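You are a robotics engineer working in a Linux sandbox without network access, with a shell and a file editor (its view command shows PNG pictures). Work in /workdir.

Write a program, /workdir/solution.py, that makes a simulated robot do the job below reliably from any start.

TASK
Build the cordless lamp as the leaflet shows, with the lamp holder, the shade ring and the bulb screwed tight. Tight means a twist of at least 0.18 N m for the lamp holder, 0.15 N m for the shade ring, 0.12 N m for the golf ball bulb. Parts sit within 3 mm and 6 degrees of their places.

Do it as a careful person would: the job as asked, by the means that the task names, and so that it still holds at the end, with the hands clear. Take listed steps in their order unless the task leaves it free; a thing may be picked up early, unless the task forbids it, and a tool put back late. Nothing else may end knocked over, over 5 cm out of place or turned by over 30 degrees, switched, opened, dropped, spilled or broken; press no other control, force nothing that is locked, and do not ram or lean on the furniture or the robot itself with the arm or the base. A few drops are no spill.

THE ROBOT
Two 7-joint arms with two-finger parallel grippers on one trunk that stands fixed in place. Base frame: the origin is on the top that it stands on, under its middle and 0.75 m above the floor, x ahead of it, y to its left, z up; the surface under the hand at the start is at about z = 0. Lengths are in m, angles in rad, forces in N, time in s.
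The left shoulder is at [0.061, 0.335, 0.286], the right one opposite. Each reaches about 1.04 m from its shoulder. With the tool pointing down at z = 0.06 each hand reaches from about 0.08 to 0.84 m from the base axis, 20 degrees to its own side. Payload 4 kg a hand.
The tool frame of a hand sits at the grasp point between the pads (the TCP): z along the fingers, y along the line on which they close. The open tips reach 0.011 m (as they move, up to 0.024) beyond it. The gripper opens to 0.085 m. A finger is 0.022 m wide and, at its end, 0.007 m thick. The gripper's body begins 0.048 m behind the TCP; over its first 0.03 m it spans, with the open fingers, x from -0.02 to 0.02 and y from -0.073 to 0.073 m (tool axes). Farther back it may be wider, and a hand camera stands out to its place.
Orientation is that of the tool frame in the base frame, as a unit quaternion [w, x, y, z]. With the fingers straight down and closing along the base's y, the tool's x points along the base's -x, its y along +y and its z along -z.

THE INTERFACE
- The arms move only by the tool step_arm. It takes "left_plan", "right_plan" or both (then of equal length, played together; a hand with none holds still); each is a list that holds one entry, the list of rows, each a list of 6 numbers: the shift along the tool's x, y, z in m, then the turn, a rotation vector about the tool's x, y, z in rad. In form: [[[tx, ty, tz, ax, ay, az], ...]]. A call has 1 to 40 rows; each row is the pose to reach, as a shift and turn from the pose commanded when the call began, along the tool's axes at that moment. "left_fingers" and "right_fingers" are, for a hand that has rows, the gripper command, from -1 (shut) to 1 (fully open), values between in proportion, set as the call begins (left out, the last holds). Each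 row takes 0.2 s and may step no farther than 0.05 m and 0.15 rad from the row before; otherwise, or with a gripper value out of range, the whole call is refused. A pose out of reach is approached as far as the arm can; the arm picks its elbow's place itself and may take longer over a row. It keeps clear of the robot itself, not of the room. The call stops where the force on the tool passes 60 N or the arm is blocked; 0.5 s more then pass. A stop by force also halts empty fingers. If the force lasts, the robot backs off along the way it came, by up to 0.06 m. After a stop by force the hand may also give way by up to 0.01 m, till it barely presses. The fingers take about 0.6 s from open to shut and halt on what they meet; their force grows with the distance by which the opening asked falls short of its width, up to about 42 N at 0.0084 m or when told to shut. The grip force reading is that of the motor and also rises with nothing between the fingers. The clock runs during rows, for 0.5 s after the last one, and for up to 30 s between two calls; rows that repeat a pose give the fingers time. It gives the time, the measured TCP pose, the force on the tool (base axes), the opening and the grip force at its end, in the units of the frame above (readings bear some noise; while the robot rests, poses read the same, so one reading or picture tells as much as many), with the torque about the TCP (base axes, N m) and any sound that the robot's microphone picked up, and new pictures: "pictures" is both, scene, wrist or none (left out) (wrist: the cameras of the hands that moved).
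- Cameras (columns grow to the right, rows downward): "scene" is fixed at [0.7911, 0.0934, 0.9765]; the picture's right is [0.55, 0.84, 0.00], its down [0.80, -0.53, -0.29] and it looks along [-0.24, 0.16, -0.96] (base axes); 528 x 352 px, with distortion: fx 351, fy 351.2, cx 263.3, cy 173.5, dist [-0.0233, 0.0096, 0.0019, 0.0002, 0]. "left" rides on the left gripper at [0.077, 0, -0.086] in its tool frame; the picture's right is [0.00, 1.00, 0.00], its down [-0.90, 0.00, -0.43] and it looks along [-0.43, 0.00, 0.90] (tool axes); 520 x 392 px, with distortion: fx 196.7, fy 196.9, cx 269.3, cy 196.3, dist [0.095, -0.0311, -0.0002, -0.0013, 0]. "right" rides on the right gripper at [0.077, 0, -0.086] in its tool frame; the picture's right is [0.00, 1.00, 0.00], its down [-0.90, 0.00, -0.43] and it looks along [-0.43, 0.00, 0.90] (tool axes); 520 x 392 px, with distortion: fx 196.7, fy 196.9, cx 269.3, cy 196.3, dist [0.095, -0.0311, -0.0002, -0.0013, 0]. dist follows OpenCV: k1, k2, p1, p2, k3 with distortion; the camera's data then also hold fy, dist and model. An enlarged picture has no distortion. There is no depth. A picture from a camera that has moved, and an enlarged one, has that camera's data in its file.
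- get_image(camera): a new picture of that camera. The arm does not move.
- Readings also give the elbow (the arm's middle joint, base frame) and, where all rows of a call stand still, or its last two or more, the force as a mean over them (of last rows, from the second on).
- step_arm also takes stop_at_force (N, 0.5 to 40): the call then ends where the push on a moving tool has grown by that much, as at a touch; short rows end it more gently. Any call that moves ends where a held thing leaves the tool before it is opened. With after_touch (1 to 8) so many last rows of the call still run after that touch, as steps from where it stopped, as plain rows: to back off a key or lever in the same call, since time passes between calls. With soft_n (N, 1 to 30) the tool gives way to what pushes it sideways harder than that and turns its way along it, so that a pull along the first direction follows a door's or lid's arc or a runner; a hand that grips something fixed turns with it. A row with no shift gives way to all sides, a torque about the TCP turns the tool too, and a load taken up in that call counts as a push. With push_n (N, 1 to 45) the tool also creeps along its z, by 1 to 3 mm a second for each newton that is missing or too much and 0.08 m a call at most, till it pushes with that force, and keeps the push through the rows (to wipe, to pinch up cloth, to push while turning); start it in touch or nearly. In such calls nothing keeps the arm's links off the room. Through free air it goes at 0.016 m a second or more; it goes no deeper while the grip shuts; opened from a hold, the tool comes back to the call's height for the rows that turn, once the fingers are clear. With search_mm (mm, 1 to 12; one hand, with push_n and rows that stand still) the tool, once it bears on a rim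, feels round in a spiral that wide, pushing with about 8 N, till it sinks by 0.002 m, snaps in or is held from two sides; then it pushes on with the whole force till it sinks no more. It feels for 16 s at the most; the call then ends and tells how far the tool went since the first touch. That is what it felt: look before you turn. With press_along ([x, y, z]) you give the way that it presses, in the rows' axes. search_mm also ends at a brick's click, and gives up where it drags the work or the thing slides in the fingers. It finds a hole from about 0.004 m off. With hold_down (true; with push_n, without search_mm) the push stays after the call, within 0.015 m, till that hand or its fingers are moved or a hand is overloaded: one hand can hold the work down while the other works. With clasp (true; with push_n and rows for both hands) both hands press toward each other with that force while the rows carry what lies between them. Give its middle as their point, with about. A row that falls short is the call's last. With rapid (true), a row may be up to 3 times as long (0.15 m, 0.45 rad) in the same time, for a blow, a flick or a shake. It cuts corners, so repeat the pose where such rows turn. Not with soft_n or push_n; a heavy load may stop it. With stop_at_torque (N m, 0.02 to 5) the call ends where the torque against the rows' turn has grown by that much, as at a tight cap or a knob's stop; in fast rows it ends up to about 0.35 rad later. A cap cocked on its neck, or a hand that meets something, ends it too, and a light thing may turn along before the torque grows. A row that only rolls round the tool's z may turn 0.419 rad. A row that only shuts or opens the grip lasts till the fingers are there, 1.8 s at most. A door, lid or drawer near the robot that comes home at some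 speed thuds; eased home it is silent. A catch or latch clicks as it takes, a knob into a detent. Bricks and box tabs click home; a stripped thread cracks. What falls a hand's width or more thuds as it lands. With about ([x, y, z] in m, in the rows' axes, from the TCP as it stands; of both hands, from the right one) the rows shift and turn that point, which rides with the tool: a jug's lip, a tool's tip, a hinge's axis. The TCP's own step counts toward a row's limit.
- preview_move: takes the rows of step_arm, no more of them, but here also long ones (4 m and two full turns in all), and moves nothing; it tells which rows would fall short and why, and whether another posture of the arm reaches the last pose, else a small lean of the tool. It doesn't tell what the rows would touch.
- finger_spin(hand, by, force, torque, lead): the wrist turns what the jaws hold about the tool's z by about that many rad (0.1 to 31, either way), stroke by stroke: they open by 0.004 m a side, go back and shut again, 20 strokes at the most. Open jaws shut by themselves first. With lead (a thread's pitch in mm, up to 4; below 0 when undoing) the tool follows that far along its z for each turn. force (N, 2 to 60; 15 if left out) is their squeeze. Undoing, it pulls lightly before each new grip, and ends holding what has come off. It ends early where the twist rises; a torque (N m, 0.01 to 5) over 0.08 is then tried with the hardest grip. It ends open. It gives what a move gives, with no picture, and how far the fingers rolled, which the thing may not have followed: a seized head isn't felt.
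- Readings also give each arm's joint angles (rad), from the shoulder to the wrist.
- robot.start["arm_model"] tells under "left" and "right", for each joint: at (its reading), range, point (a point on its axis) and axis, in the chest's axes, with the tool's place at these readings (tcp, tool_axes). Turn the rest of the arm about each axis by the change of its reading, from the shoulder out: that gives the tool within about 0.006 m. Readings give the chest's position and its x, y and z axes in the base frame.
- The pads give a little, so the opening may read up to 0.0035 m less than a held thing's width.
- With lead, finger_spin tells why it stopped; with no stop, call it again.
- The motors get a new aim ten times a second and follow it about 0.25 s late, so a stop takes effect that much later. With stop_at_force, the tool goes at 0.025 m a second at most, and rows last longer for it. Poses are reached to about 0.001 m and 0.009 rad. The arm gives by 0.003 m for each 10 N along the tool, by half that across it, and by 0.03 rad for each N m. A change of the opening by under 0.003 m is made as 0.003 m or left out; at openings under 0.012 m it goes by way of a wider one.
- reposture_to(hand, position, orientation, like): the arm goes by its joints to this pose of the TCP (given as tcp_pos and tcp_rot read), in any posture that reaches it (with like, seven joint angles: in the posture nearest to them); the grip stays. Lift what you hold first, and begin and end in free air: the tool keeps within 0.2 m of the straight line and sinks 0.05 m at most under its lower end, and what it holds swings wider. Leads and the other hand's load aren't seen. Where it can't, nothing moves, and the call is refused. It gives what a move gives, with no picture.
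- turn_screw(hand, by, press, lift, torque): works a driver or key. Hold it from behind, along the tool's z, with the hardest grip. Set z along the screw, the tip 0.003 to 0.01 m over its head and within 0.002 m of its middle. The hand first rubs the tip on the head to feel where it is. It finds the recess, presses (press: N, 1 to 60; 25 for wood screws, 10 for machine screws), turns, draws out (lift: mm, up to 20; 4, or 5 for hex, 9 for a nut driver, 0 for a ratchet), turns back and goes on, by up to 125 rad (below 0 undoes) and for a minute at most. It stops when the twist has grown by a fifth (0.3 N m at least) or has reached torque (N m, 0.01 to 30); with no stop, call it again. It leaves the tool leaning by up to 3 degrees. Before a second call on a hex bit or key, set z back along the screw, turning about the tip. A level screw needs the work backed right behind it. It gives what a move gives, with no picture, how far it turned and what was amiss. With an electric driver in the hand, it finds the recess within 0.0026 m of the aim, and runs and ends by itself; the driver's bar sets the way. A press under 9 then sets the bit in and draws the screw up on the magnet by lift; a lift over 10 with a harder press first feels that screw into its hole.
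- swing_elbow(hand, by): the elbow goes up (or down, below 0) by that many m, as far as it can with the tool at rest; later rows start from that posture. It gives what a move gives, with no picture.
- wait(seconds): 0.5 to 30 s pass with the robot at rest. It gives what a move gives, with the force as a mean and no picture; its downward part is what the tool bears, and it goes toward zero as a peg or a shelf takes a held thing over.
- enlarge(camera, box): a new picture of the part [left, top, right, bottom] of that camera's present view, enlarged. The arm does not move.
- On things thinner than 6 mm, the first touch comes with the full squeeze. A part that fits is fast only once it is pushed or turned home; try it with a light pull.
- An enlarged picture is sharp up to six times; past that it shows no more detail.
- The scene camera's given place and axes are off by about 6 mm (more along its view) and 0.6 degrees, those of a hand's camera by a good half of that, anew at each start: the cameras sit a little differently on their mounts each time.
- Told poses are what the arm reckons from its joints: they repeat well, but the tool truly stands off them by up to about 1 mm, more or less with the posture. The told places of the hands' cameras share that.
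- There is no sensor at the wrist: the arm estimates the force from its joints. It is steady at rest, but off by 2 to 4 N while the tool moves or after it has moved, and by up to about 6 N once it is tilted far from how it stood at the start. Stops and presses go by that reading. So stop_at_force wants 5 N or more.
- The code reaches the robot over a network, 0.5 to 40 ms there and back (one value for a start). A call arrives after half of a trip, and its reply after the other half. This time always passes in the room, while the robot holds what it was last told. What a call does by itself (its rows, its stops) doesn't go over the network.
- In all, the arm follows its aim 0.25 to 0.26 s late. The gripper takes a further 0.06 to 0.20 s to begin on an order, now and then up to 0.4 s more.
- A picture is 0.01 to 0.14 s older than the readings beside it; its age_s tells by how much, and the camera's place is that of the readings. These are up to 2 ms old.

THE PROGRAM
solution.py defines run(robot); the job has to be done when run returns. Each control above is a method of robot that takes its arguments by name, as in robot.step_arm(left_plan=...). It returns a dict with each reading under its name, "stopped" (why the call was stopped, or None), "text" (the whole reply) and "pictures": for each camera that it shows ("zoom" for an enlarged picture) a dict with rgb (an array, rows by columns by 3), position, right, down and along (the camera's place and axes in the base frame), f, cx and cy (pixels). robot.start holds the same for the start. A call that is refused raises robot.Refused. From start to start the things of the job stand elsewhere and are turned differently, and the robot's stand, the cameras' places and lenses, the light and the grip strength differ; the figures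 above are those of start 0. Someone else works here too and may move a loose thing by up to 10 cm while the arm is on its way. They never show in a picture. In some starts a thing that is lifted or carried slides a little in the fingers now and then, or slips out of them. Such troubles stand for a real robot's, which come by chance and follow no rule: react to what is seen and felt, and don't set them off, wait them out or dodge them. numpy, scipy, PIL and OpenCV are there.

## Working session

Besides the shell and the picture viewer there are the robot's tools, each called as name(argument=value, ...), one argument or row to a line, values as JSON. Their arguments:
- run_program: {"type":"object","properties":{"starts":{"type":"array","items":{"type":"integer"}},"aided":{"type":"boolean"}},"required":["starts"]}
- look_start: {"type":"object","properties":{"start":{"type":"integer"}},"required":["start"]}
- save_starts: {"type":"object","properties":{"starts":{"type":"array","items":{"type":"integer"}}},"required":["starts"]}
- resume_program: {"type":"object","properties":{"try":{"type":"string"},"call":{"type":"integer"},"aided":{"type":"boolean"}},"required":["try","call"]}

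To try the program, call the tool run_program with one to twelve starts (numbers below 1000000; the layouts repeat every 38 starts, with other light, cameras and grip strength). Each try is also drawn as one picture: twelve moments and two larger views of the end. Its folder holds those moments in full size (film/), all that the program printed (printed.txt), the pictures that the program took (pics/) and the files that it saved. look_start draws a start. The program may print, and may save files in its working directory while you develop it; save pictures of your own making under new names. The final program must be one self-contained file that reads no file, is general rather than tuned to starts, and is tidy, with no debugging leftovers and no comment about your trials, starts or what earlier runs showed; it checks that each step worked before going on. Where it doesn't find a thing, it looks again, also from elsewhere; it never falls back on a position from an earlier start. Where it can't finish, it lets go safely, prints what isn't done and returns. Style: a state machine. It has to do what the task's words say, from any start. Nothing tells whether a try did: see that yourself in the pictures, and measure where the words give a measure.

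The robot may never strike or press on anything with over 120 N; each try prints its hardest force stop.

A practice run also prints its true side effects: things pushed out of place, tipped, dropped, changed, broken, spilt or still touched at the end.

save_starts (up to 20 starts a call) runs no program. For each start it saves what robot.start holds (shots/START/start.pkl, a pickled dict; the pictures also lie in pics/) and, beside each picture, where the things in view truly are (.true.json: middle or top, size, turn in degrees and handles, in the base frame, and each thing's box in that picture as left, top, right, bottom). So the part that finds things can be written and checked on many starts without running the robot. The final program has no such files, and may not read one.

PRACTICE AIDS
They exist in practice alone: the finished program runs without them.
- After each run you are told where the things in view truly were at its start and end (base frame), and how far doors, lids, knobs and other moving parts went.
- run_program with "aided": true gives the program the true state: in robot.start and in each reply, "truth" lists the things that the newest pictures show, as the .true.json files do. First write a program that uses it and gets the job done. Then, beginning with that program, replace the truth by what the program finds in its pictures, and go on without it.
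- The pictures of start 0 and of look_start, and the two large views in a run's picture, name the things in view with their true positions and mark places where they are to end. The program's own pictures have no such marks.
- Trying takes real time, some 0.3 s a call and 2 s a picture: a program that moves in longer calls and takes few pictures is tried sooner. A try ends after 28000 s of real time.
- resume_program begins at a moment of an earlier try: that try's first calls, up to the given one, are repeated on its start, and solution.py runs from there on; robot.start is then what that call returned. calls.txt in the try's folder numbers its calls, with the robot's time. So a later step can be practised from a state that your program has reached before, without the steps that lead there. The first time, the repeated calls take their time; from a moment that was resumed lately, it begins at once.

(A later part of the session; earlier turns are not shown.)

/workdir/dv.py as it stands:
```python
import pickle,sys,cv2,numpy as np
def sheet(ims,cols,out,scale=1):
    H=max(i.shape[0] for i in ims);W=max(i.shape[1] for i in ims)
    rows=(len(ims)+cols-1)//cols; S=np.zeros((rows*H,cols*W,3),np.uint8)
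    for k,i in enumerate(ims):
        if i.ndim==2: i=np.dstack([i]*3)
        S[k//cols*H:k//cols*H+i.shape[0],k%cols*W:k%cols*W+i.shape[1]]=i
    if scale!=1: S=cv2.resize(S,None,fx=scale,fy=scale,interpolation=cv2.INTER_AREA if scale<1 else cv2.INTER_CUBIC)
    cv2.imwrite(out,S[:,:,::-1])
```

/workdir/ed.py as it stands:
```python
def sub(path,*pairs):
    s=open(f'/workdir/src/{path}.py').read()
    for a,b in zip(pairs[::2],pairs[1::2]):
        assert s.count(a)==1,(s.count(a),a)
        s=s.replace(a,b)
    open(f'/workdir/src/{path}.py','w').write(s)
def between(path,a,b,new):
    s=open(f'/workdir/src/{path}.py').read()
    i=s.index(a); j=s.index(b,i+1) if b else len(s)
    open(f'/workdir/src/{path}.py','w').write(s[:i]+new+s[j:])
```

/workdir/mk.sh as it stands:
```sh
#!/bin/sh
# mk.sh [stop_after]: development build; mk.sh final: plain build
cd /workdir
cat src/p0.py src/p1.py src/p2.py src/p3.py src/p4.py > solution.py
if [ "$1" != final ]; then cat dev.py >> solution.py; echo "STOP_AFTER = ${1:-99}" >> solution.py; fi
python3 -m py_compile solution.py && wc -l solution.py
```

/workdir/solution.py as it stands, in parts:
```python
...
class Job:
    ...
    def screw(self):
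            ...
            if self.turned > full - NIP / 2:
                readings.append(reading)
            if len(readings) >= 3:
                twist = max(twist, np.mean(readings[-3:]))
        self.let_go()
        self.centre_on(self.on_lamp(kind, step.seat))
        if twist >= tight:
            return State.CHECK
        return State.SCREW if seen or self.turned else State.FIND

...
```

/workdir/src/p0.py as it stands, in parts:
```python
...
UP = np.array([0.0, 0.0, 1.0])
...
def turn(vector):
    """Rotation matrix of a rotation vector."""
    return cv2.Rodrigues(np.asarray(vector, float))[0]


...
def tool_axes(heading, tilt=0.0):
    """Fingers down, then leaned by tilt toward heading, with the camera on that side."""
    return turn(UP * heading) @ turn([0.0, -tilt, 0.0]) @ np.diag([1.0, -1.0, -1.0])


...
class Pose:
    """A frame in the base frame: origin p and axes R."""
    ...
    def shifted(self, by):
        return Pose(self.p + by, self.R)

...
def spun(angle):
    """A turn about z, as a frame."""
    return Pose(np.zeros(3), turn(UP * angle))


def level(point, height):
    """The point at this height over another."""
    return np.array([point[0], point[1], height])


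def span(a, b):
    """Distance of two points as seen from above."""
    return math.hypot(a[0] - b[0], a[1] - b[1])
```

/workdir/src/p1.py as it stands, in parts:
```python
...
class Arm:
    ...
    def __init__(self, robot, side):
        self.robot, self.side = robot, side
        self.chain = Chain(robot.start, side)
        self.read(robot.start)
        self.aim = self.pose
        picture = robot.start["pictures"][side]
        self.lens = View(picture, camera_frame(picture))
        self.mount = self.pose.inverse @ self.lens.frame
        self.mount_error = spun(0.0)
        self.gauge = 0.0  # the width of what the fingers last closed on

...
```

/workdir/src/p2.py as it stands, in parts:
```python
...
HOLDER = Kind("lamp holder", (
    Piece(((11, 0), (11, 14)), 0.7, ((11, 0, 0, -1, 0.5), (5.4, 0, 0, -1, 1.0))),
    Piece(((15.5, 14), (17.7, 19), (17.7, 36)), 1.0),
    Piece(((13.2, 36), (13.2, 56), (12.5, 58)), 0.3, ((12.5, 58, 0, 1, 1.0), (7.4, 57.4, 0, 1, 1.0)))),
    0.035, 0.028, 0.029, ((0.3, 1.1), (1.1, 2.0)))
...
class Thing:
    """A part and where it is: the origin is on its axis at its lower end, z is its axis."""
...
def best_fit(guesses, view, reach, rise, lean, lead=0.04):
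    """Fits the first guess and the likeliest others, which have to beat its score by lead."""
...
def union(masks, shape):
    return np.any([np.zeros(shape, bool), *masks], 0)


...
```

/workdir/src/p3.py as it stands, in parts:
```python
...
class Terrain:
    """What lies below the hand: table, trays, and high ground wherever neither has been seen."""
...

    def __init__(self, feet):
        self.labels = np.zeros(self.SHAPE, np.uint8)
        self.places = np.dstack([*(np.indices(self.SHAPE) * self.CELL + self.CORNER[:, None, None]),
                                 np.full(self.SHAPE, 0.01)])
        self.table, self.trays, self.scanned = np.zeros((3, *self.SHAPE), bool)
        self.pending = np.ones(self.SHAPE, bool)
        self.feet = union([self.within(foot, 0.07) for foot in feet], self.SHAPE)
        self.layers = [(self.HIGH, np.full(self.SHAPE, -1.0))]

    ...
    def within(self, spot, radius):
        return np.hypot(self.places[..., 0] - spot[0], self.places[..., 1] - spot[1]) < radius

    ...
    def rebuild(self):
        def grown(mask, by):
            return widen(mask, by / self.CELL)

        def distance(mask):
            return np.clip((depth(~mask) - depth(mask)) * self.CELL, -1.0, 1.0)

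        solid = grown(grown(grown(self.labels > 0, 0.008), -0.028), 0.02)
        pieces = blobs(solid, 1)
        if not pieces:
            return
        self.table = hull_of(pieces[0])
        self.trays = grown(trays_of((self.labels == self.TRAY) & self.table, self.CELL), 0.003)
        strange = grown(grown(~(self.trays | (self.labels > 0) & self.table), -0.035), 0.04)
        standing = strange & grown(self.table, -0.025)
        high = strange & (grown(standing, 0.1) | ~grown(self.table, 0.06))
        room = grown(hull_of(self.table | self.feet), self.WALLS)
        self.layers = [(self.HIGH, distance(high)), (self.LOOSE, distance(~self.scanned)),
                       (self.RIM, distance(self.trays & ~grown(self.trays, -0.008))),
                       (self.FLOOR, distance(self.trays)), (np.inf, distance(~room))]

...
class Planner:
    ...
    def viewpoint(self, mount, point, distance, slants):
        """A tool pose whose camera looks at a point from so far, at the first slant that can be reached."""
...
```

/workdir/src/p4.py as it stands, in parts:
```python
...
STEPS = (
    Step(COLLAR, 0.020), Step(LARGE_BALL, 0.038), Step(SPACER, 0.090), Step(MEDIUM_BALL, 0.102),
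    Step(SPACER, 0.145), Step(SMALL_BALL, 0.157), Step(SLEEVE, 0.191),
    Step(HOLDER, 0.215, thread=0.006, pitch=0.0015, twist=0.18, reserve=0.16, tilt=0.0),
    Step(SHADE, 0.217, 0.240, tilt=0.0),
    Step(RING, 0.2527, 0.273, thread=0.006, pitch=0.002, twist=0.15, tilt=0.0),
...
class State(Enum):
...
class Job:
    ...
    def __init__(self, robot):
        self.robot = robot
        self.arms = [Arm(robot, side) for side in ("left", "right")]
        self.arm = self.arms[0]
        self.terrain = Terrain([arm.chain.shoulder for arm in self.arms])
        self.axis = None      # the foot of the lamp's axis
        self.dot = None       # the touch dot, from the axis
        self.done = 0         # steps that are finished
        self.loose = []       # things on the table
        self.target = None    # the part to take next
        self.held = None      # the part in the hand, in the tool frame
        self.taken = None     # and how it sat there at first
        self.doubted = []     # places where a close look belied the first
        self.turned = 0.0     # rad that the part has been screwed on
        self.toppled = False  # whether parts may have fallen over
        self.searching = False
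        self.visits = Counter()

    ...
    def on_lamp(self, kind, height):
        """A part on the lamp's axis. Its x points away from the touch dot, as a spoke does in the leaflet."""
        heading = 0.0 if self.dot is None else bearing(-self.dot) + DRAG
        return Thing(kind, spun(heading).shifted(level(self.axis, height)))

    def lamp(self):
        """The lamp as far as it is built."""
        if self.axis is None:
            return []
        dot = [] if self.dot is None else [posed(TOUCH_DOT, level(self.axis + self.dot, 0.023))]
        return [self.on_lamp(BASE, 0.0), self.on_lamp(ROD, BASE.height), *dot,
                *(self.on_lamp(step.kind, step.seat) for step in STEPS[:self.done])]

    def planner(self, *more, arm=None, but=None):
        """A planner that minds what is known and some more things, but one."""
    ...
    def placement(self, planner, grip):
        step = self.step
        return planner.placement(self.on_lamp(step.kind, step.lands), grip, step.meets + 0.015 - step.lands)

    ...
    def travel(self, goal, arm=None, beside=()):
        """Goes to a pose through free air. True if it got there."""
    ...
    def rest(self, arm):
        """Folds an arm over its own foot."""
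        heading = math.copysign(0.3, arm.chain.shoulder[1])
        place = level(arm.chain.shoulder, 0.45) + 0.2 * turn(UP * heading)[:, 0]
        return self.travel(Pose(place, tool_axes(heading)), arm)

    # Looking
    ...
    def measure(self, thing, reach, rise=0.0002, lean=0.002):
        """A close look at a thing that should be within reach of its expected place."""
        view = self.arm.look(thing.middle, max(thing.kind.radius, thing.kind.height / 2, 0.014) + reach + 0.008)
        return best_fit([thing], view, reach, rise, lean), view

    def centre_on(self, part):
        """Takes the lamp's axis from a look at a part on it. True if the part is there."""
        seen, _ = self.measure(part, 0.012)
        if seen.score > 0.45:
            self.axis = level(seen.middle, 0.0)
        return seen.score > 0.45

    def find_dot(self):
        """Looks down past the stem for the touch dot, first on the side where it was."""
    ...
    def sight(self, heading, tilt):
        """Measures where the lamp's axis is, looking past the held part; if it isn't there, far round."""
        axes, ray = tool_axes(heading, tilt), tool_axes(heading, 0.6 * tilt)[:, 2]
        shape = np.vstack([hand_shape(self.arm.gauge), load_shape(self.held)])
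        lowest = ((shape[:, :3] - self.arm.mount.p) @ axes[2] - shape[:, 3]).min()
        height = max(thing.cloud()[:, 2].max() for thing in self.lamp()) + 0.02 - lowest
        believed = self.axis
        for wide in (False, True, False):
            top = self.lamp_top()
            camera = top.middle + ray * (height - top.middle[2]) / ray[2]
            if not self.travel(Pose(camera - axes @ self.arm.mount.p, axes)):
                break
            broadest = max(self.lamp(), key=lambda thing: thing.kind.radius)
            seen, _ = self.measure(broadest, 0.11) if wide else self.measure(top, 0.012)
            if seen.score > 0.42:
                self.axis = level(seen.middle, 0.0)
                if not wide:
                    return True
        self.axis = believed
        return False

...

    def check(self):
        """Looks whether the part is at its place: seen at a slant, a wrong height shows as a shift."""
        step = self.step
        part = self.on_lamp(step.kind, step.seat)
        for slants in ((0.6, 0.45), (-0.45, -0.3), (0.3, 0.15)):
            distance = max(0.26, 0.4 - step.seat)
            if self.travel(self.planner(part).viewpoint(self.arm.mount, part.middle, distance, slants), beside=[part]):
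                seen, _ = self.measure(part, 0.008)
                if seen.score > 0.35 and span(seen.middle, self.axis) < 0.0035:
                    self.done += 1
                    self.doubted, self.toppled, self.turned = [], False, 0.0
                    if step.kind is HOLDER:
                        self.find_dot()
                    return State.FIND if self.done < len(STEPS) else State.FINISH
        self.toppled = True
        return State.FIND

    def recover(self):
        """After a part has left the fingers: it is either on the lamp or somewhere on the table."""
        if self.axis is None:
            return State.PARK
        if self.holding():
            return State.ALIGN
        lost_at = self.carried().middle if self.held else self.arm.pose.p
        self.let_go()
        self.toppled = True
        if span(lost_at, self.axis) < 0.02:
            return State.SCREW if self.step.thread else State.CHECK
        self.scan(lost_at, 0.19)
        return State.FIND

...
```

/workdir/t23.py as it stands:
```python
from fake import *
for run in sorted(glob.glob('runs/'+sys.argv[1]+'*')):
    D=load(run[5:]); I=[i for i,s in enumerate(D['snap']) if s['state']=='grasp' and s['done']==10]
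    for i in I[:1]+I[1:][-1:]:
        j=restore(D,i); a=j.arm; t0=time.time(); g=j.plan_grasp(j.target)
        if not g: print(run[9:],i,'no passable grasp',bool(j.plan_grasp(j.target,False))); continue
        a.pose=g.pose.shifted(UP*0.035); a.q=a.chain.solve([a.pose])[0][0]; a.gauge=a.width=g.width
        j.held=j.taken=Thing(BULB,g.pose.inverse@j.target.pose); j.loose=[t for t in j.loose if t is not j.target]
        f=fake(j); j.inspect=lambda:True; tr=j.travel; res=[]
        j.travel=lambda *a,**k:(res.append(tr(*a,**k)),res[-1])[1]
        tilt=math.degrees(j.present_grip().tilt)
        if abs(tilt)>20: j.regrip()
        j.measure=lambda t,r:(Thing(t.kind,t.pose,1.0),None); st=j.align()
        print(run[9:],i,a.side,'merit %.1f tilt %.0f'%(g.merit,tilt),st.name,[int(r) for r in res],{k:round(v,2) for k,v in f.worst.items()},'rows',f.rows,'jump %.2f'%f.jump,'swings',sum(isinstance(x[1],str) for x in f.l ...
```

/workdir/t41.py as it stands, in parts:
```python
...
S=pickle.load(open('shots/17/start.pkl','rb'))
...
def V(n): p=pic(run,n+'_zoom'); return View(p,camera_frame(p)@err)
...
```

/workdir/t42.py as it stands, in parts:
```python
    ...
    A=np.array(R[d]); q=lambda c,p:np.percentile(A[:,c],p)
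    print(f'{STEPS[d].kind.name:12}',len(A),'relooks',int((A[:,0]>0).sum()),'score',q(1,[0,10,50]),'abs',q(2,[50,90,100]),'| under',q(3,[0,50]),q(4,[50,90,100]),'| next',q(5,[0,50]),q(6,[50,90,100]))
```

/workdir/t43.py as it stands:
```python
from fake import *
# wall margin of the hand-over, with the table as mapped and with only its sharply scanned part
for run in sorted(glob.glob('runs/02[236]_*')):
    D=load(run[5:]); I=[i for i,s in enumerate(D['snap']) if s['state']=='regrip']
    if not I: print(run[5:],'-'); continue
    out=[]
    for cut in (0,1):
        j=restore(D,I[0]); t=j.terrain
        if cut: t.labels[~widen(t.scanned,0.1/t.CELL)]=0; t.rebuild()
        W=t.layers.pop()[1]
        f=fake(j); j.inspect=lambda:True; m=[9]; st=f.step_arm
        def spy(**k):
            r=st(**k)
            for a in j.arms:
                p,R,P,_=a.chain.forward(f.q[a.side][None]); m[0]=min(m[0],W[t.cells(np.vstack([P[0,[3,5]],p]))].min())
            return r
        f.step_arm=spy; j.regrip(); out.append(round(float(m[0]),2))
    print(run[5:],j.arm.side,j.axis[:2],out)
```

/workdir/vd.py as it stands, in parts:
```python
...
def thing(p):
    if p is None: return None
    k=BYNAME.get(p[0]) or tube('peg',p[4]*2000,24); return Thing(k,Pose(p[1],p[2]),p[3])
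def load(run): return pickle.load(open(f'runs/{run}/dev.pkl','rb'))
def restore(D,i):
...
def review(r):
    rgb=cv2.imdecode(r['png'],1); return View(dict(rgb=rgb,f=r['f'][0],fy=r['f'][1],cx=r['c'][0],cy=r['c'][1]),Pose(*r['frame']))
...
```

```bash
cd /workdir && python3 - <<'E'
from ed import *
sub('p3','def __init__(self, feet):','''def __init__(self, own):
        """own: places that the robot takes up at rest."""''','self.feet = union([self.within(foot, 0.07) for foot in feet], self.SHAPE)','self.own = union([self.within(place, 0.07) for place in own], self.SHAPE)','self.table | self.feet','self.table | self.own')
sub('p1','''        self.gauge = 0.0  #''','''        heading = math.copysign(0.3, self.chain.shoulder[1])
        self.folded = Pose(level(self.chain.shoulder, 0.45) + 0.2 * turn(UP * heading)[:, 0], tool_axes(heading))
        self.gauge = 0.0  #''')
sub('p4','Terrain([arm.chain.shoulder for arm in self.arms])','Terrain([place for arm in self.arms for place in (arm.chain.shoulder, arm.folded.p)])',
'''        heading = math.copysign(0.3, arm.chain.shoulder[1])
        place = level(arm.chain.shoulder, 0.45) + 0.2 * turn(UP * heading)[:, 0]
        return self.travel(Pose(place, tool_axes(heading)), arm)
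''','''        return self.travel(arm.folded, arm)
''',
'''    def centre_on(self, part):
        """Takes the lamp's axis from a look at a part on it. True if the part is there."""
        seen, _ = self.measure(part, 0.012)
        if seen.score > 0.45:
            self.axis = level(seen.middle, 0.0)
        return seen.score > 0.45
''','''    def centre_on(self, part, reach=0.012):
        """Takes the lamp's axis from a look at a part on it. True if the part is there."""
        seen, _ = self.measure(part, reach)
        if seen.score > 0.43:
            self.axis = level(seen.middle, 0.0)
        return seen.score > 0.43

    def relocate(self):
        """Looks far round for the lamp, which may have been moved. True if it is found."""
        return self.centre_on(max(self.lamp(), key=lambda thing: thing.kind.radius), 0.11)

    def seated(self, part):
        """Whether a part is at its place: seen at a slant, a wrong height shows as a shift against the lamp."""
        seen, view = self.measure(part, 0.008)
        under = best_fit([self.lamp()[-1 if self.done else 0]], view, 0.008, 0.0002, 0.002)
        return seen.score > 0.35 and min(span(seen.middle, self.axis), span(seen.middle, under.middle)) < 0.0035
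''',
'''            broadest = max(self.lamp(), key=lambda thing: thing.kind.radius)
            seen, _ = self.measure(broadest, 0.11) if wide else self.measure(top, 0.012)
            if seen.score > 0.42:
                self.axis = level(seen.middle, 0.0)
                if not wide:
                    return True
''','''            if wide:
                self.relocate()
            elif self.centre_on(top):
                return True
''')
between('p4','    def check(self):','    def recover(self):','''    def check(self):
        """Looks whether the part is at its place, if need be from several sides."""
        step, believed = self.step, self.axis
        for slants in ((0.6, 0.45), (-0.45, -0.3), (0.3, 0.15), (0.45, 0.6)):
            part, distance = self.on_lamp(step.kind, step.seat), max(0.26, 0.4 - step.seat)
            if self.travel(self.planner(part).viewpoint(self.arm.mount, part.middle, distance, slants), beside=[part]):
                if self.seated(part):
                    self.done += 1
                    self.doubted, self.toppled, self.turned = [], False, 0.0
                    if step.kind is HOLDER:
                        self.find_dot()
                    return State.FIND if self.done < len(STEPS) else State.FINISH
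                if not self.relocate() or span(self.axis, believed) < 0.006:
                    self.axis = believed
        self.toppled = True
        return State.FIND

''')
E
cat ed.py; sed -n '/    def check/,/    def finish/p' src/p4.py; python3 t43.py | awk '{print $1,$(NF-1),$NF}' | tr '\n' ';'
```

```text
def sub(path,*pairs):
    s=open(f'/workdir/src/{path}.py').read()
    for a,b in zip(pairs[::2],pairs[1::2]):
        assert s.count(a)==1,(s.count(a),a)
        s=s.replace(a,b)
    open(f'/workdir/src/{path}.py','w').write(s)
def between(path,a,b,new):
    s=open(f'/workdir/src/{path}.py').read()
    i=s.index(a); j=s.index(b,i+1) if b else len(s)
    open(f'/workdir/src/{path}.py','w').write(s[:i]+new+s[j:])
    def check(self):
        """Looks whether the part is at its place, if need be from several sides."""
        step, believed = self.step, self.axis
        for slants in ((0.6, 0.45), (-0.45, -0.3), (0.3, 0.15), (0.45, 0.6)):
            part, distance = self.on_lamp(step.kind, step.seat), max(0.26, 0.4 - step.seat)
            if self.travel(self.planner(part).viewpoint(self.arm.mount, part.middle, distance, slants), beside=[part]):
                if self.seated(part):
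                    self.done += 1
                    self.doubted, self.toppled, self.turned = [], False, 0.0
                    if step.kind is HOLDER:
                        self.find_dot()
                    return State.FIND if self.done < len(STEPS) else State.FINISH
                if not self.relocate() or span(self.axis, believed) < 0.006:
                    self.axis = believed
        self.toppled = True
        return State.FIND

    def recover(self):
        """After a part has left the fingers: it is either on the lamp or somewhere on the table."""
        if self.axis is None:
            return State.PARK
        if self.holding():
            return State.ALIGN
        lost_at = self.carried().middle if self.held else self.arm.pose.p
        self.let_go()
        self.toppled = True
        if span(lost_at, self.axis) < 0.02:
            return State.SCREW if self.step.thread else State.CHECK
        self.scan(lost_at, 0.19)
        return State.FIND

    def finish(self):
022_start10 [0.19, 0.19];022_start11 022_start11 -;022_start13 [0.2, 0.2];022_start14 [0.22, 0.22];022_start15 [0.19, 0.19];022_start16 [0.17, 0.17];022_start17 [0.22, 0.22];022_start18 [0.21, 0.19];022_start21 [0.2, 0.2];022_start3 [0.22, 0.22];022_start4 022_start4 -;022_start7 [0.19, 0.19];023_start11 [0.22, 0.22];023_start20 023_start20 -;023_start22 [0.21, 0.21];023_start23 [0.2, 0.2];023_start24 [0.2, 0.2];023_start25 [0.21, 0.21];023_start26 [0.19, 0.19];023_start27 [0.21, 0.19];023_start28 [0.17, 0.17];023_start29 [0.23, 0.2];023_start30 [0.21, 0.21];023_start31 [0.19, 0.19];026_start108 [0.21, 0.21];026_start41 [0.22, 0.22];026_start42 026_start42 -;026_start45 [0.19, 0.19];026_start48 [0.19, 0.19];026_start49 [0.22, 0.22];026_start50 [0.18, 0.18];026_start51 [0.2, 0.2];026_start52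 [0.22, 0.22];026_start53 [0.19, 0.19];026_start57 026_start57 -;026_start74 [0.21, 0.21];
```

```bash
cd /workdir && python3 - <<'E'
from ed import *
sub('p4','''        step, believed = self.step, self.axis
        for slants''','''        step = self.step
        for slants''','''                if not self.relocate() or span(self.axis, believed) < 0.006:
                    self.axis = believed
''','''                if self.relocate() and span(self.axis, part.middle) < 0.006:
                    self.axis = level(part.middle, 0.0)  # not moved, and the close look was the surer one
''')
E
cat >> t41.py <<'E'
D=load('022_start17'); j=restore(D,20); j.axis=axis; j.dot=None
for d,ns in ((0,('092','094','097')),(1,('092','094','097','128','131','133')),(2,('128','131','133'))):
    j.done=d
    for n in ns:
        j.arm.look=lambda *a:V(n); print(d,n,j.seated(j.on_lamp(j.step.kind,j.step.seat)),end='; ')
E
python3 t41.py | tail -1; echo
cat > t44.py <<'E'
from vd import *
from collections import defaultdict
R=defaultdict(list)
for run in sorted(glob.glob('runs/02[236]_*')):
    D=load(run[5:]); S=D['snap']
    for i,s in enumerate(S[:-1]):
        if s['state']!='check' or s['done']==10: continue
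        for n,r in enumerate([r for r in D['rec'] if s['call']<r['call']<=S[i+1]['call'] and r['tag']=='fit']):
            v=review(r); ax=s['axis']; d=s['done']+1; u=thing(r['found'][0])
            p=Thing(STEPS[d].kind,spun(0).shifted(level(ax,STEPS[d].seat)))
            f=best_fit([p],v,0.008,0.0002,0.002); R[d].append([f.score,span(f.middle,ax)*1000,span(f.middle,u.middle)*1000])
for d in sorted(R):
    A=np.array(R[d]); q=lambda c,p:np.percentile(A[:,c],p)
    print(f'{STEPS[d].kind.name:12}',len(A),'absent score',q(0,[50,90,100]),'abs',q(1,[0,50]),'rel',q(2,[0,50]),'passes',int(((A[:,0]>.35)&(A[:,1:].min(1)<3.5)).sum()))
E
python3 t44.py
```

```text
0 092 True; 0 094 True; 0 097 True; 1 092 False; 1 094 False; 1 097 False; 1 128 True; 1 131 True; 1 133 True; 2 128 False; 2 131 False; 2 133 False; 
large ball   35 absent score [0.05 0.08 0.16] abs [4.33 9.12] rel [3.52 9.39] passes 0
spacer       35 absent score [0.14 0.16 0.18] abs [7.48 8.8 ] rel [8.14 8.58] passes 0
medium ball  35 absent score [0.06 0.09 0.11] abs [ 7.02 11.37] rel [ 7.77 11.34] passes 0
spacer       35 absent score [0.18 0.21 0.23] abs [7.19 8.6 ] rel [7.72 8.27] passes 0
small ball   35 absent score [0.04 0.07 0.11] abs [2.01 9.63] rel [ 2.09 10.04] passes 0
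neck sleeve  35 absent score [0.11 0.15 0.18] abs [2.51 5.89] rel [2.52 5.59] passes 0
lamp holder  35 absent score [0.04 0.05 0.07] abs [1.38 2.36] rel [1.29 2.28] passes 0
shade        35 absent score [0.13 0.17 0.19] abs [4.47 8.68] rel [5.51 9.66] passes 0
shade ring   36 absent score [0.44 0.49 0.57] abs [2.7 4.3] rel [4.12 4.7 ] passes 5
bulb         35 absent score [0.22 0.27 0.34] abs [0.54 2.07] rel [1.07 1.9 ] passes 0
```

```bash
cd /workdir && python3 - <<'E'
from ed import *
sub('p4','return State.SCREW if seen or self.turned else State.FIND','return State.SCREW if self.turned or seen and self.visits[self.done, State.SCREW] % 3 else State.FIND')
E
python3 t23.py 022_start1 | cut -c1-150; ./mk.sh final; cp -r src old/src_028; python3 -m pyflakes solution.py 2>/dev/null; awk 'length>120' solution.py | wc -l
```

```text
start10 57 no passable grasp True
start10 60 right merit 2.3 tilt -90 LOWER [1, 1, 1, 1, 1] {'left': np.float64(0.26), 'right': np.float64(0.25)} rows 205 jump 0.17 swings 1 0.4s
start13 57 no passable grasp True
start13 60 left merit 2.4 tilt 90 LOWER [1, 1, 1, 1, 1] {'left': np.float64(0.39), 'right': np.float64(0.26)} rows 160 jump 0.18 swings 0 0.6s
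start14 57 left merit 1.3 tilt 90 LOWER [1, 1, 1, 1, 1] {'left': np.float64(0.39), 'right': np.float64(0.26)} rows 177 jump 0.17 swings 1 0.7s
start15 57 right merit 0.2 tilt 105 LOWER [1, 1, 1, 1, 1] {'left': np.float64(0.26), 'right': np.float64(0.42)} rows 163 jump 0.17 swings 1 0.6s
start16 60 right merit 2.1 tilt -75 LOWER [1, 1, 1, 1, 1] {'left': np.float64(0.26), 'right': np.float64(0.44)} rows 179 jump 0.20 swings 0 0.4s
start17 60 no passable grasp True
start17 63 left merit 2.6 tilt 90 LOWER [1, 1, 1, 1, 1] {'left': np.float64(0.29), 'right': np.float64(0.26)} rows 181 jump 0.19 swings 0 0.6s
start18 60 right merit 0.6 tilt 105 LOWER [1, 1, 1, 1, 1] {'left': np.float64(0.26), 'right': np.float64(0.32)} rows 176 jump 0.17 swings 1 0.8s
1807 solution.py
0
```

run_program(
  starts=[67,68,69,76,77,78,79,80,81,82,92,93],
)

```text
start 67: the program ran to its end; ended at 994 s after 520 calls; force stops 0; side effects: none; picture: runs/028_start67/film.png
truly, at the start (base frame, m): lamp base middle [0.456, 0.314, 0.114], turned -30.0 degrees; foot collar middle [0.645, 0.338, 0.014], turned 146.0 degrees; large crystal ball middle [0.652, 0.131, 0.031], turned -125.0 degrees; spacer middle [0.774, 0.251, 0.011], turned 146.0 degrees; medium crystal ball middle [0.737, 0.199, 0.027], turned 78.0 degrees; spacer middle [0.535, 0.182, 0.011], turned 146.0 degrees; small crystal ball middle [0.598, 0.205, 0.022], turned 35.0 degrees; neck sleeve middle [0.775, 0.323, 0.012], turned 118.0 degrees; drum shade middle [0.243, 0.426, 0.05], turned -89.0 degrees; lamp holder middle [0.4, 0.529, 0.034], turned 146.0 degrees; shade ring middle [0.333, 0.573, 0.013], turned 146.0 degrees; golf ball bulb middle [0.239, 0.604, 0.023], turned 142.0 degrees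; cordless lamp leaflet middle [0.272, 0.112, 0.133], turned 141.0 degrees; lamp shade tray middle [0.278, 0.49, 0.012], turned 146.0 degrees; lamp stem tray middle [0.652, 0.213, 0.008], turned 146.0 degrees
truly, at the end (base frame, m): lamp base middle [0.454, 0.308, 0.114], turned -59.0 degrees; foot collar middle [0.455, 0.308, 0.029], turned 63.0 degrees; large crystal ball middle [0.455, 0.309, 0.064], turned -180.0 degrees; medium crystal ball middle [0.455, 0.309, 0.123], turned 43.0 degrees; small crystal ball middle [0.455, 0.309, 0.174], turned 26.0 degrees; neck sleeve middle [0.455, 0.308, 0.203], turned -52.0 degrees; drum shade middle [0.453, 0.308, 0.262], turned 63.0 degrees; lamp holder middle [0.454, 0.308, 0.244], turned -89.0 degrees; shade ring middle [0.454, 0.308, 0.26], turned -170.0 degrees; golf ball bulb middle [0.454, 0.308, 0.282], turned -1.0 degrees
The lamp is built.

start 68: the program ran to its end; ended at 1012 s after 531 calls; force stops 0; side effects: none; picture: runs/028_start68/film.png
truly, at the start (base frame, m): lamp base middle [0.486, 0.279, 0.114], turned -53.0 degrees; foot collar middle [0.63, 0.217, 0.014], turned 134.0 degrees; large crystal ball middle [0.581, 0.081, 0.031], turned 143.0 degrees; spacer middle [0.667, 0.116, 0.011], turned -22.0 degrees; medium crystal ball middle [0.649, 0.011, 0.027], turned -18.0 degrees; spacer middle [0.49, 0.089, 0.011], turned 134.0 degrees; small crystal ball middle [0.532, 0.148, 0.022], turned -57.0 degrees; neck sleeve middle [0.762, 0.047, 0.012], turned 17.0 degrees; drum shade middle [0.268, 0.428, 0.05], turned 30.0 degrees; lamp holder middle [0.442, 0.457, 0.034], turned 137.0 degrees; shade ring middle [0.384, 0.512, 0.013], turned 137.0 degrees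; golf ball bulb middle [0.368, 0.587, 0.023], turned -89.0 degrees; storm peg middle [0.66, -0.623, 0.243], turned -145.0 degrees; parcel label middle [0.66, -0.623, 0.125], turned -136.0 degrees; peg tray middle [0.722, -0.688, 0.237], turned -136.0 degrees; label feeder middle [0.678, -0.642, 0.088], turned -136.0 degrees
truly, at the end (base frame, m): lamp base middle [0.487, 0.28, 0.114], turned -107.0 degrees; foot collar middle [0.487, 0.279, 0.029], turned -108.0 degrees; large crystal ball middle [0.487, 0.279, 0.064], turned 76.0 degrees; medium crystal ball middle [0.487, 0.279, 0.123], turned -95.0 degrees; spacer middle [0.487, 0.279, 0.096], turned 42.0 degrees; small crystal ball middle [0.487, 0.279, 0.174], turned -159.0 degrees; neck sleeve middle [0.487, 0.28, 0.203], turned 82.0 degrees; drum shade middle [0.486, 0.279, 0.262], turned 135.0 degrees; lamp holder middle [0.487, 0.28, 0.244], turned -148.0 degrees; shade ring middle [0.487, 0.28, 0.26], turned 73.0 degrees; golf ball bulb middle [0.487, 0.28, 0.282], turned 2.0 degrees
The lamp is built.

start 69: the program ran to its end; ended at 1155 s after 556 calls; force stops 0; side effects: none; picture: runs/028_start69/film.png
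truly, at the start (base frame, m): lamp base middle [0.374, -0.273, 0.114], turned -63.0 degrees; foot collar middle [0.416, -0.496, 0.014], turned 52.0 degrees; large crystal ball middle [0.193, -0.46, 0.031], turned -64.0 degrees; spacer middle [0.34, -0.586, 0.011], turned -42.0 degrees; medium crystal ball middle [0.301, -0.545, 0.027], turned 154.0 degrees; spacer middle [0.268, -0.376, 0.011], turned 52.0 degrees; small crystal ball middle [0.358, -0.465, 0.022], turned -165.0 degrees; neck sleeve middle [0.421, -0.597, 0.012], turned -74.0 degrees; drum shade middle [0.545, -0.057, 0.05], turned 167.0 degrees; lamp holder middle [0.617, -0.253, 0.034], turned 53.0 degrees; shade ring middle [0.685, -0.206, 0.013], turned 94.0 degrees; golf ball bulb middle [0.716, -0.153, 0.022], turned -115.0 degrees; lamp stem tray middle [0.291, -0.494, 0.008], turned 52.0 degrees; cordless lamp leaflet middle [0.23, -0.095, 0.133], turned 53.0 degrees; lamp shade tray middle [0.585, -0.129, 0.012], turned 53.0 degrees; teal shorts middle [0.619, 0.172, 0.036], its own corners (two of the hem, then the upper outer ends) [[0.558, 0.159, 0.006], [0.655, 0.105, 0.006], [0.654, 0.077, 0.03], [0.528, 0.127, 0.01]], the middle of its top edge [0.68, 0.111, 0.05], 19% lying open
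truly, at the end (base frame, m): lamp base middle [0.376, -0.275, 0.114], turned -110.0 degrees; foot collar middle [0.377, -0.275, 0.029], turned -76.0 degrees; medium crystal ball middle [0.376, -0.275, 0.123], turned -22.0 degrees; spacer middle [0.377, -0.275, 0.096], turned 23.0 degrees; small crystal ball middle [0.377, -0.275, 0.174], turned 153.0 degrees; neck sleeve middle [0.377, -0.275, 0.203], turned 24.0 degrees; drum shade middle [0.377, -0.274, 0.262], turned 131.0 degrees; lamp holder middle [0.376, -0.275, 0.244], turned -168.0 degrees; shade ring middle [0.376, -0.275, 0.26], turned 180.0 degrees; golf ball bulb middle [0.376, -0.275, 0.282], turned 20.0 degrees
The lamp is built.

start 76: the program ran to its end; ended at 1042 s after 536 calls; force stops 0; side effects: none; picture: runs/028_start76/film.png
truly, at the start (base frame, m): lamp base middle [0.379, 0.162, 0.114], turned -77.0 degrees; foot collar middle [0.606, 0.118, 0.014], turned 122.0 degrees; large crystal ball middle [0.521, -0.123, 0.031], turned -3.0 degrees; spacer middle [0.654, -0.013, 0.011], turned -53.0 degrees; medium crystal ball middle [0.559, -0.038, 0.027], turned 119.0 degrees; spacer middle [0.442, 0.021, 0.011], turned 122.0 degrees; small crystal ball middle [0.497, 0.049, 0.022], turned -94.0 degrees; neck sleeve middle [0.711, 0.014, 0.017], turned -153.0 degrees; drum shade middle [0.287, 0.378, 0.05], turned 122.0 degrees; lamp holder middle [0.462, 0.393, 0.034], turned 122.0 degrees; shade ring middle [0.371, 0.466, 0.013], turned -161.0 degrees; golf ball bulb middle [0.313, 0.494, 0.022], turned -59.0 degrees; lamp shade tray middle [0.334, 0.408, 0.012], turned 122.0 degrees; cordless lamp leaflet middle [0.196, 0.035, 0.133], turned 121.0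 degrees; lamp stem tray middle [0.561, 0.001, 0.008], turned 122.0 degrees
truly, at the end (base frame, m): lamp base middle [0.385, 0.163, 0.114], turned -119.0 degrees; foot collar middle [0.386, 0.163, 0.029], turned 19.0 degrees; large crystal ball middle [0.384, 0.163, 0.064], turned -95.0 degrees; medium crystal ball middle [0.386, 0.163, 0.123], turned 45.0 degrees; spacer middle [0.385, 0.163, 0.096], turned -133.0 degrees; small crystal ball middle [0.385, 0.163, 0.174], turned -115.0 degrees; neck sleeve middle [0.385, 0.162, 0.203], turned 7.0 degrees; drum shade middle [0.386, 0.163, 0.262], turned -118.0 degrees; lamp holder middle [0.385, 0.163, 0.244], turned -144.0 degrees; shade ring middle [0.385, 0.163, 0.26], turned 50.0 degrees; golf ball bulb middle [0.385, 0.163, 0.282], turned 39.0 degrees
The lamp is built.

start 77: the program ran to its end; ended at 960 s after 510 calls; force stops 0; side effects: none; picture: runs/028_start77/film.png
truly, at the start (base frame, m): lamp base middle [0.437, 0.277, 0.114], turned -133.0 degrees; foot collar middle [0.611, 0.257, 0.014], turned 136.0 degrees; large crystal ball middle [0.534, 0.067, 0.031], turned 136.0 degrees; spacer middle [0.642, 0.165, 0.011], turned -8.0 degrees; medium crystal ball middle [0.584, -0.006, 0.027], turned -148.0 degrees; spacer middle [0.476, 0.123, 0.011], turned 136.0 degrees; small crystal ball middle [0.514, 0.164, 0.022], turned 69.0 degrees; neck sleeve middle [0.697, 0.181, 0.017], turned 86.0 degrees; drum shade middle [0.237, 0.43, 0.05], turned 136.0 degrees; lamp holder middle [0.402, 0.487, 0.034], turned 136.0 degrees; shade ring middle [0.357, 0.536, 0.013], turned -53.0 degrees; golf ball bulb middle [0.276, 0.555, 0.023], turned -139.0 degrees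; cordless lamp leaflet middle [0.209, 0.076, 0.133], turned 132.0 degrees; lamp stem tray middle [0.596, 0.133, 0.008], turned 136.0 degrees; lamp shade tray middle [0.275, 0.47, 0.012], turned 136.0 degrees
truly, at the end (base frame, m): lamp base middle [0.437, 0.274, 0.114], turned -175.0 degrees; foot collar middle [0.437, 0.275, 0.029], turned 77.0 degrees; large crystal ball middle [0.438, 0.274, 0.064], turned 76.0 degrees; medium crystal ball middle [0.438, 0.275, 0.123], turned 146.0 degrees; spacer middle [0.436, 0.275, 0.096], turned 65.0 degrees; small crystal ball middle [0.437, 0.275, 0.174], turned 115.0 degrees; neck sleeve middle [0.437, 0.274, 0.203], turned 68.0 degrees; drum shade middle [0.437, 0.275, 0.262], turned -63.0 degrees; lamp holder middle [0.437, 0.274, 0.244], turned 159.0 degrees; shade ring middle [0.437, 0.274, 0.26], turned 118.0 degrees; golf ball bulb middle [0.437, 0.274, 0.282], turned -42.0 degrees
The lamp is built.

start 78: the program ran to its end; ended at 973 s after 528 calls; force stops 0; side effects: none; picture: runs/028_start78/film.png
truly, at the start (base frame, m): lamp base middle [0.46, 0.26, 0.114], turned 103.0 degrees; foot collar middle [0.654, 0.213, 0.014], turned 129.0 degrees; large crystal ball middle [0.605, -0.023, 0.031], turned 70.0 degrees; spacer middle [0.718, 0.137, 0.011], turned 169.0 degrees; medium crystal ball middle [0.655, 0.121, 0.027], turned 126.0 degrees; spacer middle [0.503, 0.099, 0.011], turned 129.0 degrees; small crystal ball middle [0.604, 0.175, 0.022], turned 46.0 degrees; neck sleeve middle [0.698, 0.08, 0.017], turned 142.0 degrees; drum shade middle [0.288, 0.435, 0.05], turned -171.0 degrees; lamp holder middle [0.478, 0.482, 0.034], turned 131.0 degrees;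 shade ring middle [0.412, 0.58, 0.013], turned 146.0 degrees; golf ball bulb middle [0.375, 0.649, 0.023], turned 171.0 degrees; storm peg middle [0.606, -0.626, 0.243], turned -150.0 degrees; parcel label middle [0.607, -0.626, 0.125], turned -141.0 degrees; storm peg middle [0.644, -0.673, 0.243], turned -135.0 degrees; peg tray middle [0.662, -0.696, 0.237], turned -141.0 degrees
truly, at the end (base frame, m): lamp base middle [0.463, 0.261, 0.114], turned 93.0 degrees; foot collar middle [0.463, 0.261, 0.029], turned 72.0 degrees; large crystal ball middle [0.463, 0.261, 0.064], turned 82.0 degrees; spacer middle [0.464, 0.261, 0.151], turned 127.0 degrees; medium crystal ball middle [0.464, 0.26, 0.123], turned 76.0 degrees; spacer middle [0.464, 0.26, 0.096], turned 124.0 degrees; small crystal ball middle [0.464, 0.261, 0.174], turned 1.0 degrees; neck sleeve middle [0.464, 0.261, 0.203], turned 123.0 degrees; drum shade middle [0.464, 0.262, 0.262], turned -27.0 degrees; lamp holder middle [0.463, 0.261, 0.244], turned 77.0 degrees; shade ring middle [0.463, 0.261, 0.26], turned 4.0 degrees; golf ball bulb middle [0.463, 0.261, 0.282], turned -122.0 degrees
The lamp is built.

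start 79: the program ran to its end; ended at 1108 s after 586 calls; force stops 0; side effects: none; picture: runs/028_start79/film.png
truly, at the start (base frame, m): lamp base middle [0.466, 0.222, 0.114], turned 24.0 degrees; foot collar middle [0.621, 0.123, 0.014], turned 121.0 degrees; large crystal ball middle [0.481, -0.072, 0.031], turned -107.0 degrees; spacer middle [0.674, 0.026, 0.011], turned 131.0 degrees; medium crystal ball middle [0.582, -0.042, 0.027], turned -164.0 degrees; spacer middle [0.457, 0.028, 0.011], turned 121.0 degrees; small crystal ball middle [0.544, 0.058, 0.022], turned 121.0 degrees; neck sleeve middle [0.682, -0.075, 0.012], turned -169.0 degrees; drum shade middle [0.298, 0.395, 0.05], turned 64.0 degrees; lamp holder middle [0.491, 0.394, 0.034], turned 121.0 degrees; shade ring middle [0.449, 0.463, 0.013], turned 121.0 degrees; golf ball bulb middle [0.385, 0.552, 0.022], turned -48.0 degrees; lamp stem tray middle [0.575, 0.007, 0.008], turned 121.0 degrees; cordless lamp leaflet middle [0.192, 0.051, 0.133], turned 121.0 degrees; lamp shade tray middle [0.364, 0.41, 0.012], turned 121.0 degrees
truly, at the end (base frame, m): lamp base middle [0.473, 0.224, 0.114], turned -19.0 degrees; foot collar middle [0.474, 0.224, 0.029], turned 26.0 degrees; large crystal ball middle [0.474, 0.224, 0.064], turned -121.0 degrees; medium crystal ball middle [0.474, 0.224, 0.123], turned 109.0 degrees; spacer middle [0.474, 0.225, 0.096], turned 148.0 degrees; small crystal ball middle [0.474, 0.224, 0.174], turned 112.0 degrees; neck sleeve middle [0.474, 0.224, 0.203], turned -108.0 degrees; drum shade middle [0.473, 0.224, 0.262], turned -139.0 degrees; lamp holder middle [0.473, 0.224, 0.244], turned -42.0 degrees; shade ring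 middle [0.473, 0.224, 0.26], turned 117.0 degrees; golf ball bulb middle [0.473, 0.224, 0.282], turned 17.0 degrees
The lamp is built.

start 80: the program ran to its end; ended at 1103 s after 585 calls; force stops 0; side effects: none; picture: runs/028_start80/film.png
truly, at the start (base frame, m): lamp base middle [0.49, -0.403, 0.114], turned 1.0 degrees; foot collar middle [0.451, -0.605, 0.014], turned 39.0 degrees; large crystal ball middle [0.21, -0.528, 0.031], turned 117.0 degrees; spacer middle [0.315, -0.688, 0.011], turned -174.0 degrees; medium crystal ball middle [0.324, -0.597, 0.027], turned 82.0 degrees; spacer middle [0.336, -0.454, 0.011], turned 39.0 degrees; small crystal ball middle [0.377, -0.536, 0.022], turned 39.0 degrees; neck sleeve middle [0.404, -0.678, 0.017], turned -82.0 degrees; drum shade middle [0.693, -0.255, 0.05], turned 63.0 degrees; lamp holder middle [0.707, -0.421, 0.034], turned 36.0 degrees; shade ring middle [0.772, -0.374, 0.013], turned 36.0 degrees; golf ball bulb middle [0.836, -0.327, 0.032], turned 36.0 degrees; cordless lamp leaflet middle [0.369, -0.152, 0.133], turned 33.0 degrees; lamp stem tray middle [0.33, -0.574, 0.008], turned 39.0 degrees
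truly, at the end (base frame, m): lamp base middle [0.491, -0.402, 0.114], turned -21.0 degrees; foot collar middle [0.492, -0.401, 0.029], turned -164.0 degrees; large crystal ball middle [0.49, -0.401, 0.064], turned -142.0 degrees; medium crystal ball middle [0.492, -0.402, 0.123], turned -77.0 degrees; spacer middle [0.491, -0.402, 0.096], turned -7.0 degrees; small crystal ball middle [0.491, -0.402, 0.174], turned 6.0 degrees; neck sleeve middle [0.491, -0.402, 0.203], turned 24.0 degrees; drum shade middle [0.491, -0.402, 0.262], turned 96.0 degrees; lamp holder middle [0.491, -0.402, 0.244], turned -46.0 degrees; shade ring middle [0.491, -0.402, 0.26], turned -133.0 degrees; golf ball bulb middle [0.491, -0.402, 0.282], turned 113.0 degrees
The lamp is built.

start 81: the program ran to its end; ended at 1020 s after 551 calls; force stops 0; side effects: none; picture: runs/028_start81/film.png
truly, at the start (base frame, m): lamp base middle [0.393, 0.227, 0.114], turned -162.0 degrees; foot collar middle [0.609, 0.246, 0.014], turned 137.0 degrees; large crystal ball middle [0.534, 0.056, 0.031], turned 137.0 degrees; spacer middle [0.723, 0.14, 0.011], turned 137.0 degrees; medium crystal ball middle [0.674, 0.102, 0.027], turned -95.0 degrees; spacer middle [0.476, 0.11, 0.011], turned 137.0 degrees; small crystal ball middle [0.585, 0.163, 0.022], turned 4.0 degrees; neck sleeve middle [0.8, 0.129, 0.012], turned 171.0 degrees; drum shade middle [0.239, 0.444, 0.05], turned 38.0 degrees; lamp holder middle [0.403, 0.472, 0.034], turned 136.0 degrees; shade ring middle [0.34, 0.541, 0.013], turned -157.0 degrees; golf ball bulb middle [0.288, 0.583, 0.032], turned 136.0 degrees; cordless lamp leaflet middle [0.221, 0.084, 0.133], turned 135.0 degrees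; lamp shade tray middle [0.276, 0.455, 0.012], turned 136.0 degrees; lamp stem tray middle [0.596, 0.121, 0.008], turned 137.0 degrees
truly, at the end (base frame, m): lamp base middle [0.395, 0.226, 0.114], turned 173.0 degrees; foot collar middle [0.395, 0.227, 0.029], turned 35.0 degrees; large crystal ball middle [0.395, 0.226, 0.064], turned 89.0 degrees; spacer middle [0.395, 0.225, 0.151], turned 45.0 degrees; medium crystal ball middle [0.395, 0.226, 0.123], turned -153.0 degrees; spacer middle [0.395, 0.226, 0.096], turned -107.0 degrees; small crystal ball middle [0.396, 0.226, 0.174], turned -89.0 degrees; neck sleeve middle [0.395, 0.226, 0.203], turned 71.0 degrees; drum shade middle [0.395, 0.226, 0.262], turned 169.0 degrees; lamp holder middle [0.395, 0.226, 0.244], turned -153.0 degrees; shade ring middle [0.395, 0.226, 0.26], turned 136.0 degrees; golf ball bulb middle [0.395, 0.226, 0.282], turned 48.0 degrees
The lamp is built.

start 82: the program ran to its end; ended at 1016 s after 538 calls; force stops 0; side effects: none; picture: runs/028_start82/film.png
truly, at the start (base frame, m): lamp base middle [0.446, 0.233, 0.114], turned -112.0 degrees; foot collar middle [0.642, 0.202, 0.014], turned 131.0 degrees; large crystal ball middle [0.563, 0.042, 0.031], turned -51.0 degrees; spacer middle [0.677, 0.092, 0.011], turned -17.0 degrees; medium crystal ball middle [0.576, -0.046, 0.027], turned -64.0 degrees; spacer middle [0.494, 0.082, 0.011], turned 131.0 degrees; small crystal ball middle [0.593, 0.16, 0.022], turned -33.0 degrees; neck sleeve middle [0.711, 0.176, 0.017], turned -15.0 degrees; drum shade middle [0.274, 0.423, 0.05], turned -115.0 degrees; lamp holder middle [0.454, 0.457, 0.034], turned 134.0 degrees; shade ring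 middle [0.421, 0.507, 0.013], turned -111.0 degrees; golf ball bulb middle [0.317, 0.598, 0.024], turned -43.0 degrees; cordless lamp leaflet middle [0.241, 0.061, 0.133], turned 125.0 degrees; lamp shade tray middle [0.327, 0.446, 0.012], turned 134.0 degrees; lamp stem tray middle [0.614, 0.08, 0.008], turned 131.0 degrees
truly, at the end (base frame, m): lamp base middle [0.445, 0.233, 0.114], turned -136.0 degrees; foot collar middle [0.446, 0.234, 0.029], turned 105.0 degrees; large crystal ball middle [0.445, 0.232, 0.064], turned -108.0 degrees; spacer middle [0.445, 0.233, 0.151], turned -67.0 degrees; medium crystal ball middle [0.445, 0.232, 0.123], turned -82.0 degrees; spacer middle [0.445, 0.233, 0.096], turned 99.0 degrees; small crystal ball middle [0.445, 0.233, 0.174], turned -80.0 degrees; neck sleeve middle [0.445, 0.233, 0.203], turned -13.0 degrees; drum shade middle [0.445, 0.235, 0.262], turned -19.0 degrees; lamp holder middle [0.445, 0.233, 0.244], turned -133.0 degrees; shade ring middle [0.445, 0.233, 0.26], turned -122.0 degrees; golf ball bulb middle [0.445, 0.233, 0.282], turned -70.0 degrees
The lamp is built.

start 92: the program ran to its end; ended at 1042 s after 536 calls; force stops 0; side effects: none; picture: runs/028_start92/film.png
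truly, at the start (base frame, m): lamp base middle [0.39, -0.429, 0.114], turned 38.0 degrees; foot collar middle [0.316, -0.586, 0.014], turned 43.0 degrees; large crystal ball middle [0.083, -0.525, 0.031], turned 114.0 degrees; spacer middle [0.202, -0.691, 0.011], turned 43.0 degrees; medium crystal ball middle [0.209, -0.594, 0.027], turned 129.0 degrees; spacer middle [0.19, -0.443, 0.011], turned 43.0 degrees; small crystal ball middle [0.221, -0.507, 0.022], turned -59.0 degrees; neck sleeve middle [0.172, -0.658, 0.017], turned -117.0 degrees; drum shade middle [0.51, -0.215, 0.05], turned -76.0 degrees; lamp holder middle [0.546, -0.401, 0.034], turned 41.0 degrees; shade ring middle [0.607, -0.348, 0.013], turned 41.0 degrees; golf ball bulb middle [0.696, -0.272, 0.025], turned -147.0 degrees; cordless lamp leaflet middle [0.273, -0.091, 0.133], turned 40.0 degrees; teal shorts middle [0.649, 0.03, 0.036], its own corners (two of the hem, then the upper outer ends) [[0.586, 0.029, 0.006], [0.671, -0.043, 0.006], [0.664, -0.071, 0.03], [0.551, 0.004, 0.01]], the middle of its top edge [0.696, -0.042, 0.05], 19% lying open; lamp stem tray middle [0.193, -0.563, 0.008], turned 43.0 degrees; lamp shade tray middle [0.541, -0.273, 0.012], turned 41.0 degrees
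truly, at the end (base frame, m): lamp base middle [0.393, -0.428, 0.114], turned -11.0 degrees; large crystal ball middle [0.393, -0.427, 0.064], turned 14.0 degrees; medium crystal ball middle [0.394, -0.428, 0.123], turned 142.0 degrees; small crystal ball middle [0.393, -0.429, 0.174], turned -100.0 degrees; neck sleeve middle [0.394, -0.428, 0.203], turned -82.0 degrees; drum shade middle [0.392, -0.428, 0.262], turned 110.0 degrees; lamp holder middle [0.393, -0.428, 0.244], turned -22.0 degrees; shade ring middle [0.393, -0.428, 0.26], turned 40.0 degrees; golf ball bulb middle [0.393, -0.428, 0.282], turned 119.0 degrees
The lamp is built.

start 93: the program ran to its end; ended at 982 s after 525 calls; force stops 0; side effects: none; picture: runs/028_start93/film.png
truly, at the start (base frame, m): lamp base middle [0.472, 0.244, 0.114], turned 121.0 degrees; foot collar middle [0.667, 0.164, 0.014], turned 126.0 degrees; large crystal ball middle [0.596, -0.089, 0.031], turned 157.0 degrees; spacer middle [0.757, 0.038, 0.011], turned 126.0 degrees; medium crystal ball middle [0.643, 0.011, 0.027], turned 19.0 degrees; spacer middle [0.509, 0.058, 0.011], turned 126.0 degrees; small crystal ball middle [0.61, 0.208, 0.017], turned 118.0 degrees; neck sleeve middle [0.71, 0.104, 0.017], turned 126.0 degrees; drum shade middle [0.303, 0.438, 0.05], turned -93.0 degrees; lamp holder middle [0.505, 0.43, 0.034], turned 126.0 degrees; shade ring middle [0.439, 0.536, 0.013], turned 96.0 degrees; golf ball bulb middle [0.405, 0.592, 0.022], turned 93.0 degrees; cordless lamp leaflet middle [0.243, 0.07, 0.133], turned 119.0 degrees; lamp shade tray middle [0.377, 0.437, 0.012], turned 126.0 degrees; lamp stem tray middle [0.629, 0.045, 0.008], turned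 126.0 degrees; teal shorts middle [0.099, 0.573, 0.036], its own corners (two of the hem, then the upper outer ends) [[0.091, 0.511, 0.006], [0.173, 0.586, 0.006], [0.2, 0.575, 0.03], [0.111, 0.473, 0.01]], the middle of its top edge [0.176, 0.611, 0.05], 19% lying open
truly, at the end (base frame, m): lamp base middle [0.474, 0.245, 0.114], turned 69.0 degrees; foot collar middle [0.474, 0.245, 0.029], turned 23.0 degrees; large crystal ball middle [0.474, 0.244, 0.064], turned 76.0 degrees; medium crystal ball middle [0.474, 0.245, 0.123], turned -49.0 degrees; spacer middle [0.475, 0.245, 0.096], turned 75.0 degrees; small crystal ball middle [0.474, 0.245, 0.174], turned 45.0 degrees; neck sleeve middle [0.475, 0.245, 0.203], turned 31.0 degrees; drum shade middle [0.475, 0.244, 0.262], turned -50.0 degrees; lamp holder middle [0.474, 0.245, 0.244], turned -16.0 degrees; shade ring middle [0.474, 0.245, 0.26], turned -25.0 degrees; golf ball bulb middle [0.474, 0.245, 0.282], turned 145.0 degrees
The lamp is built.
```

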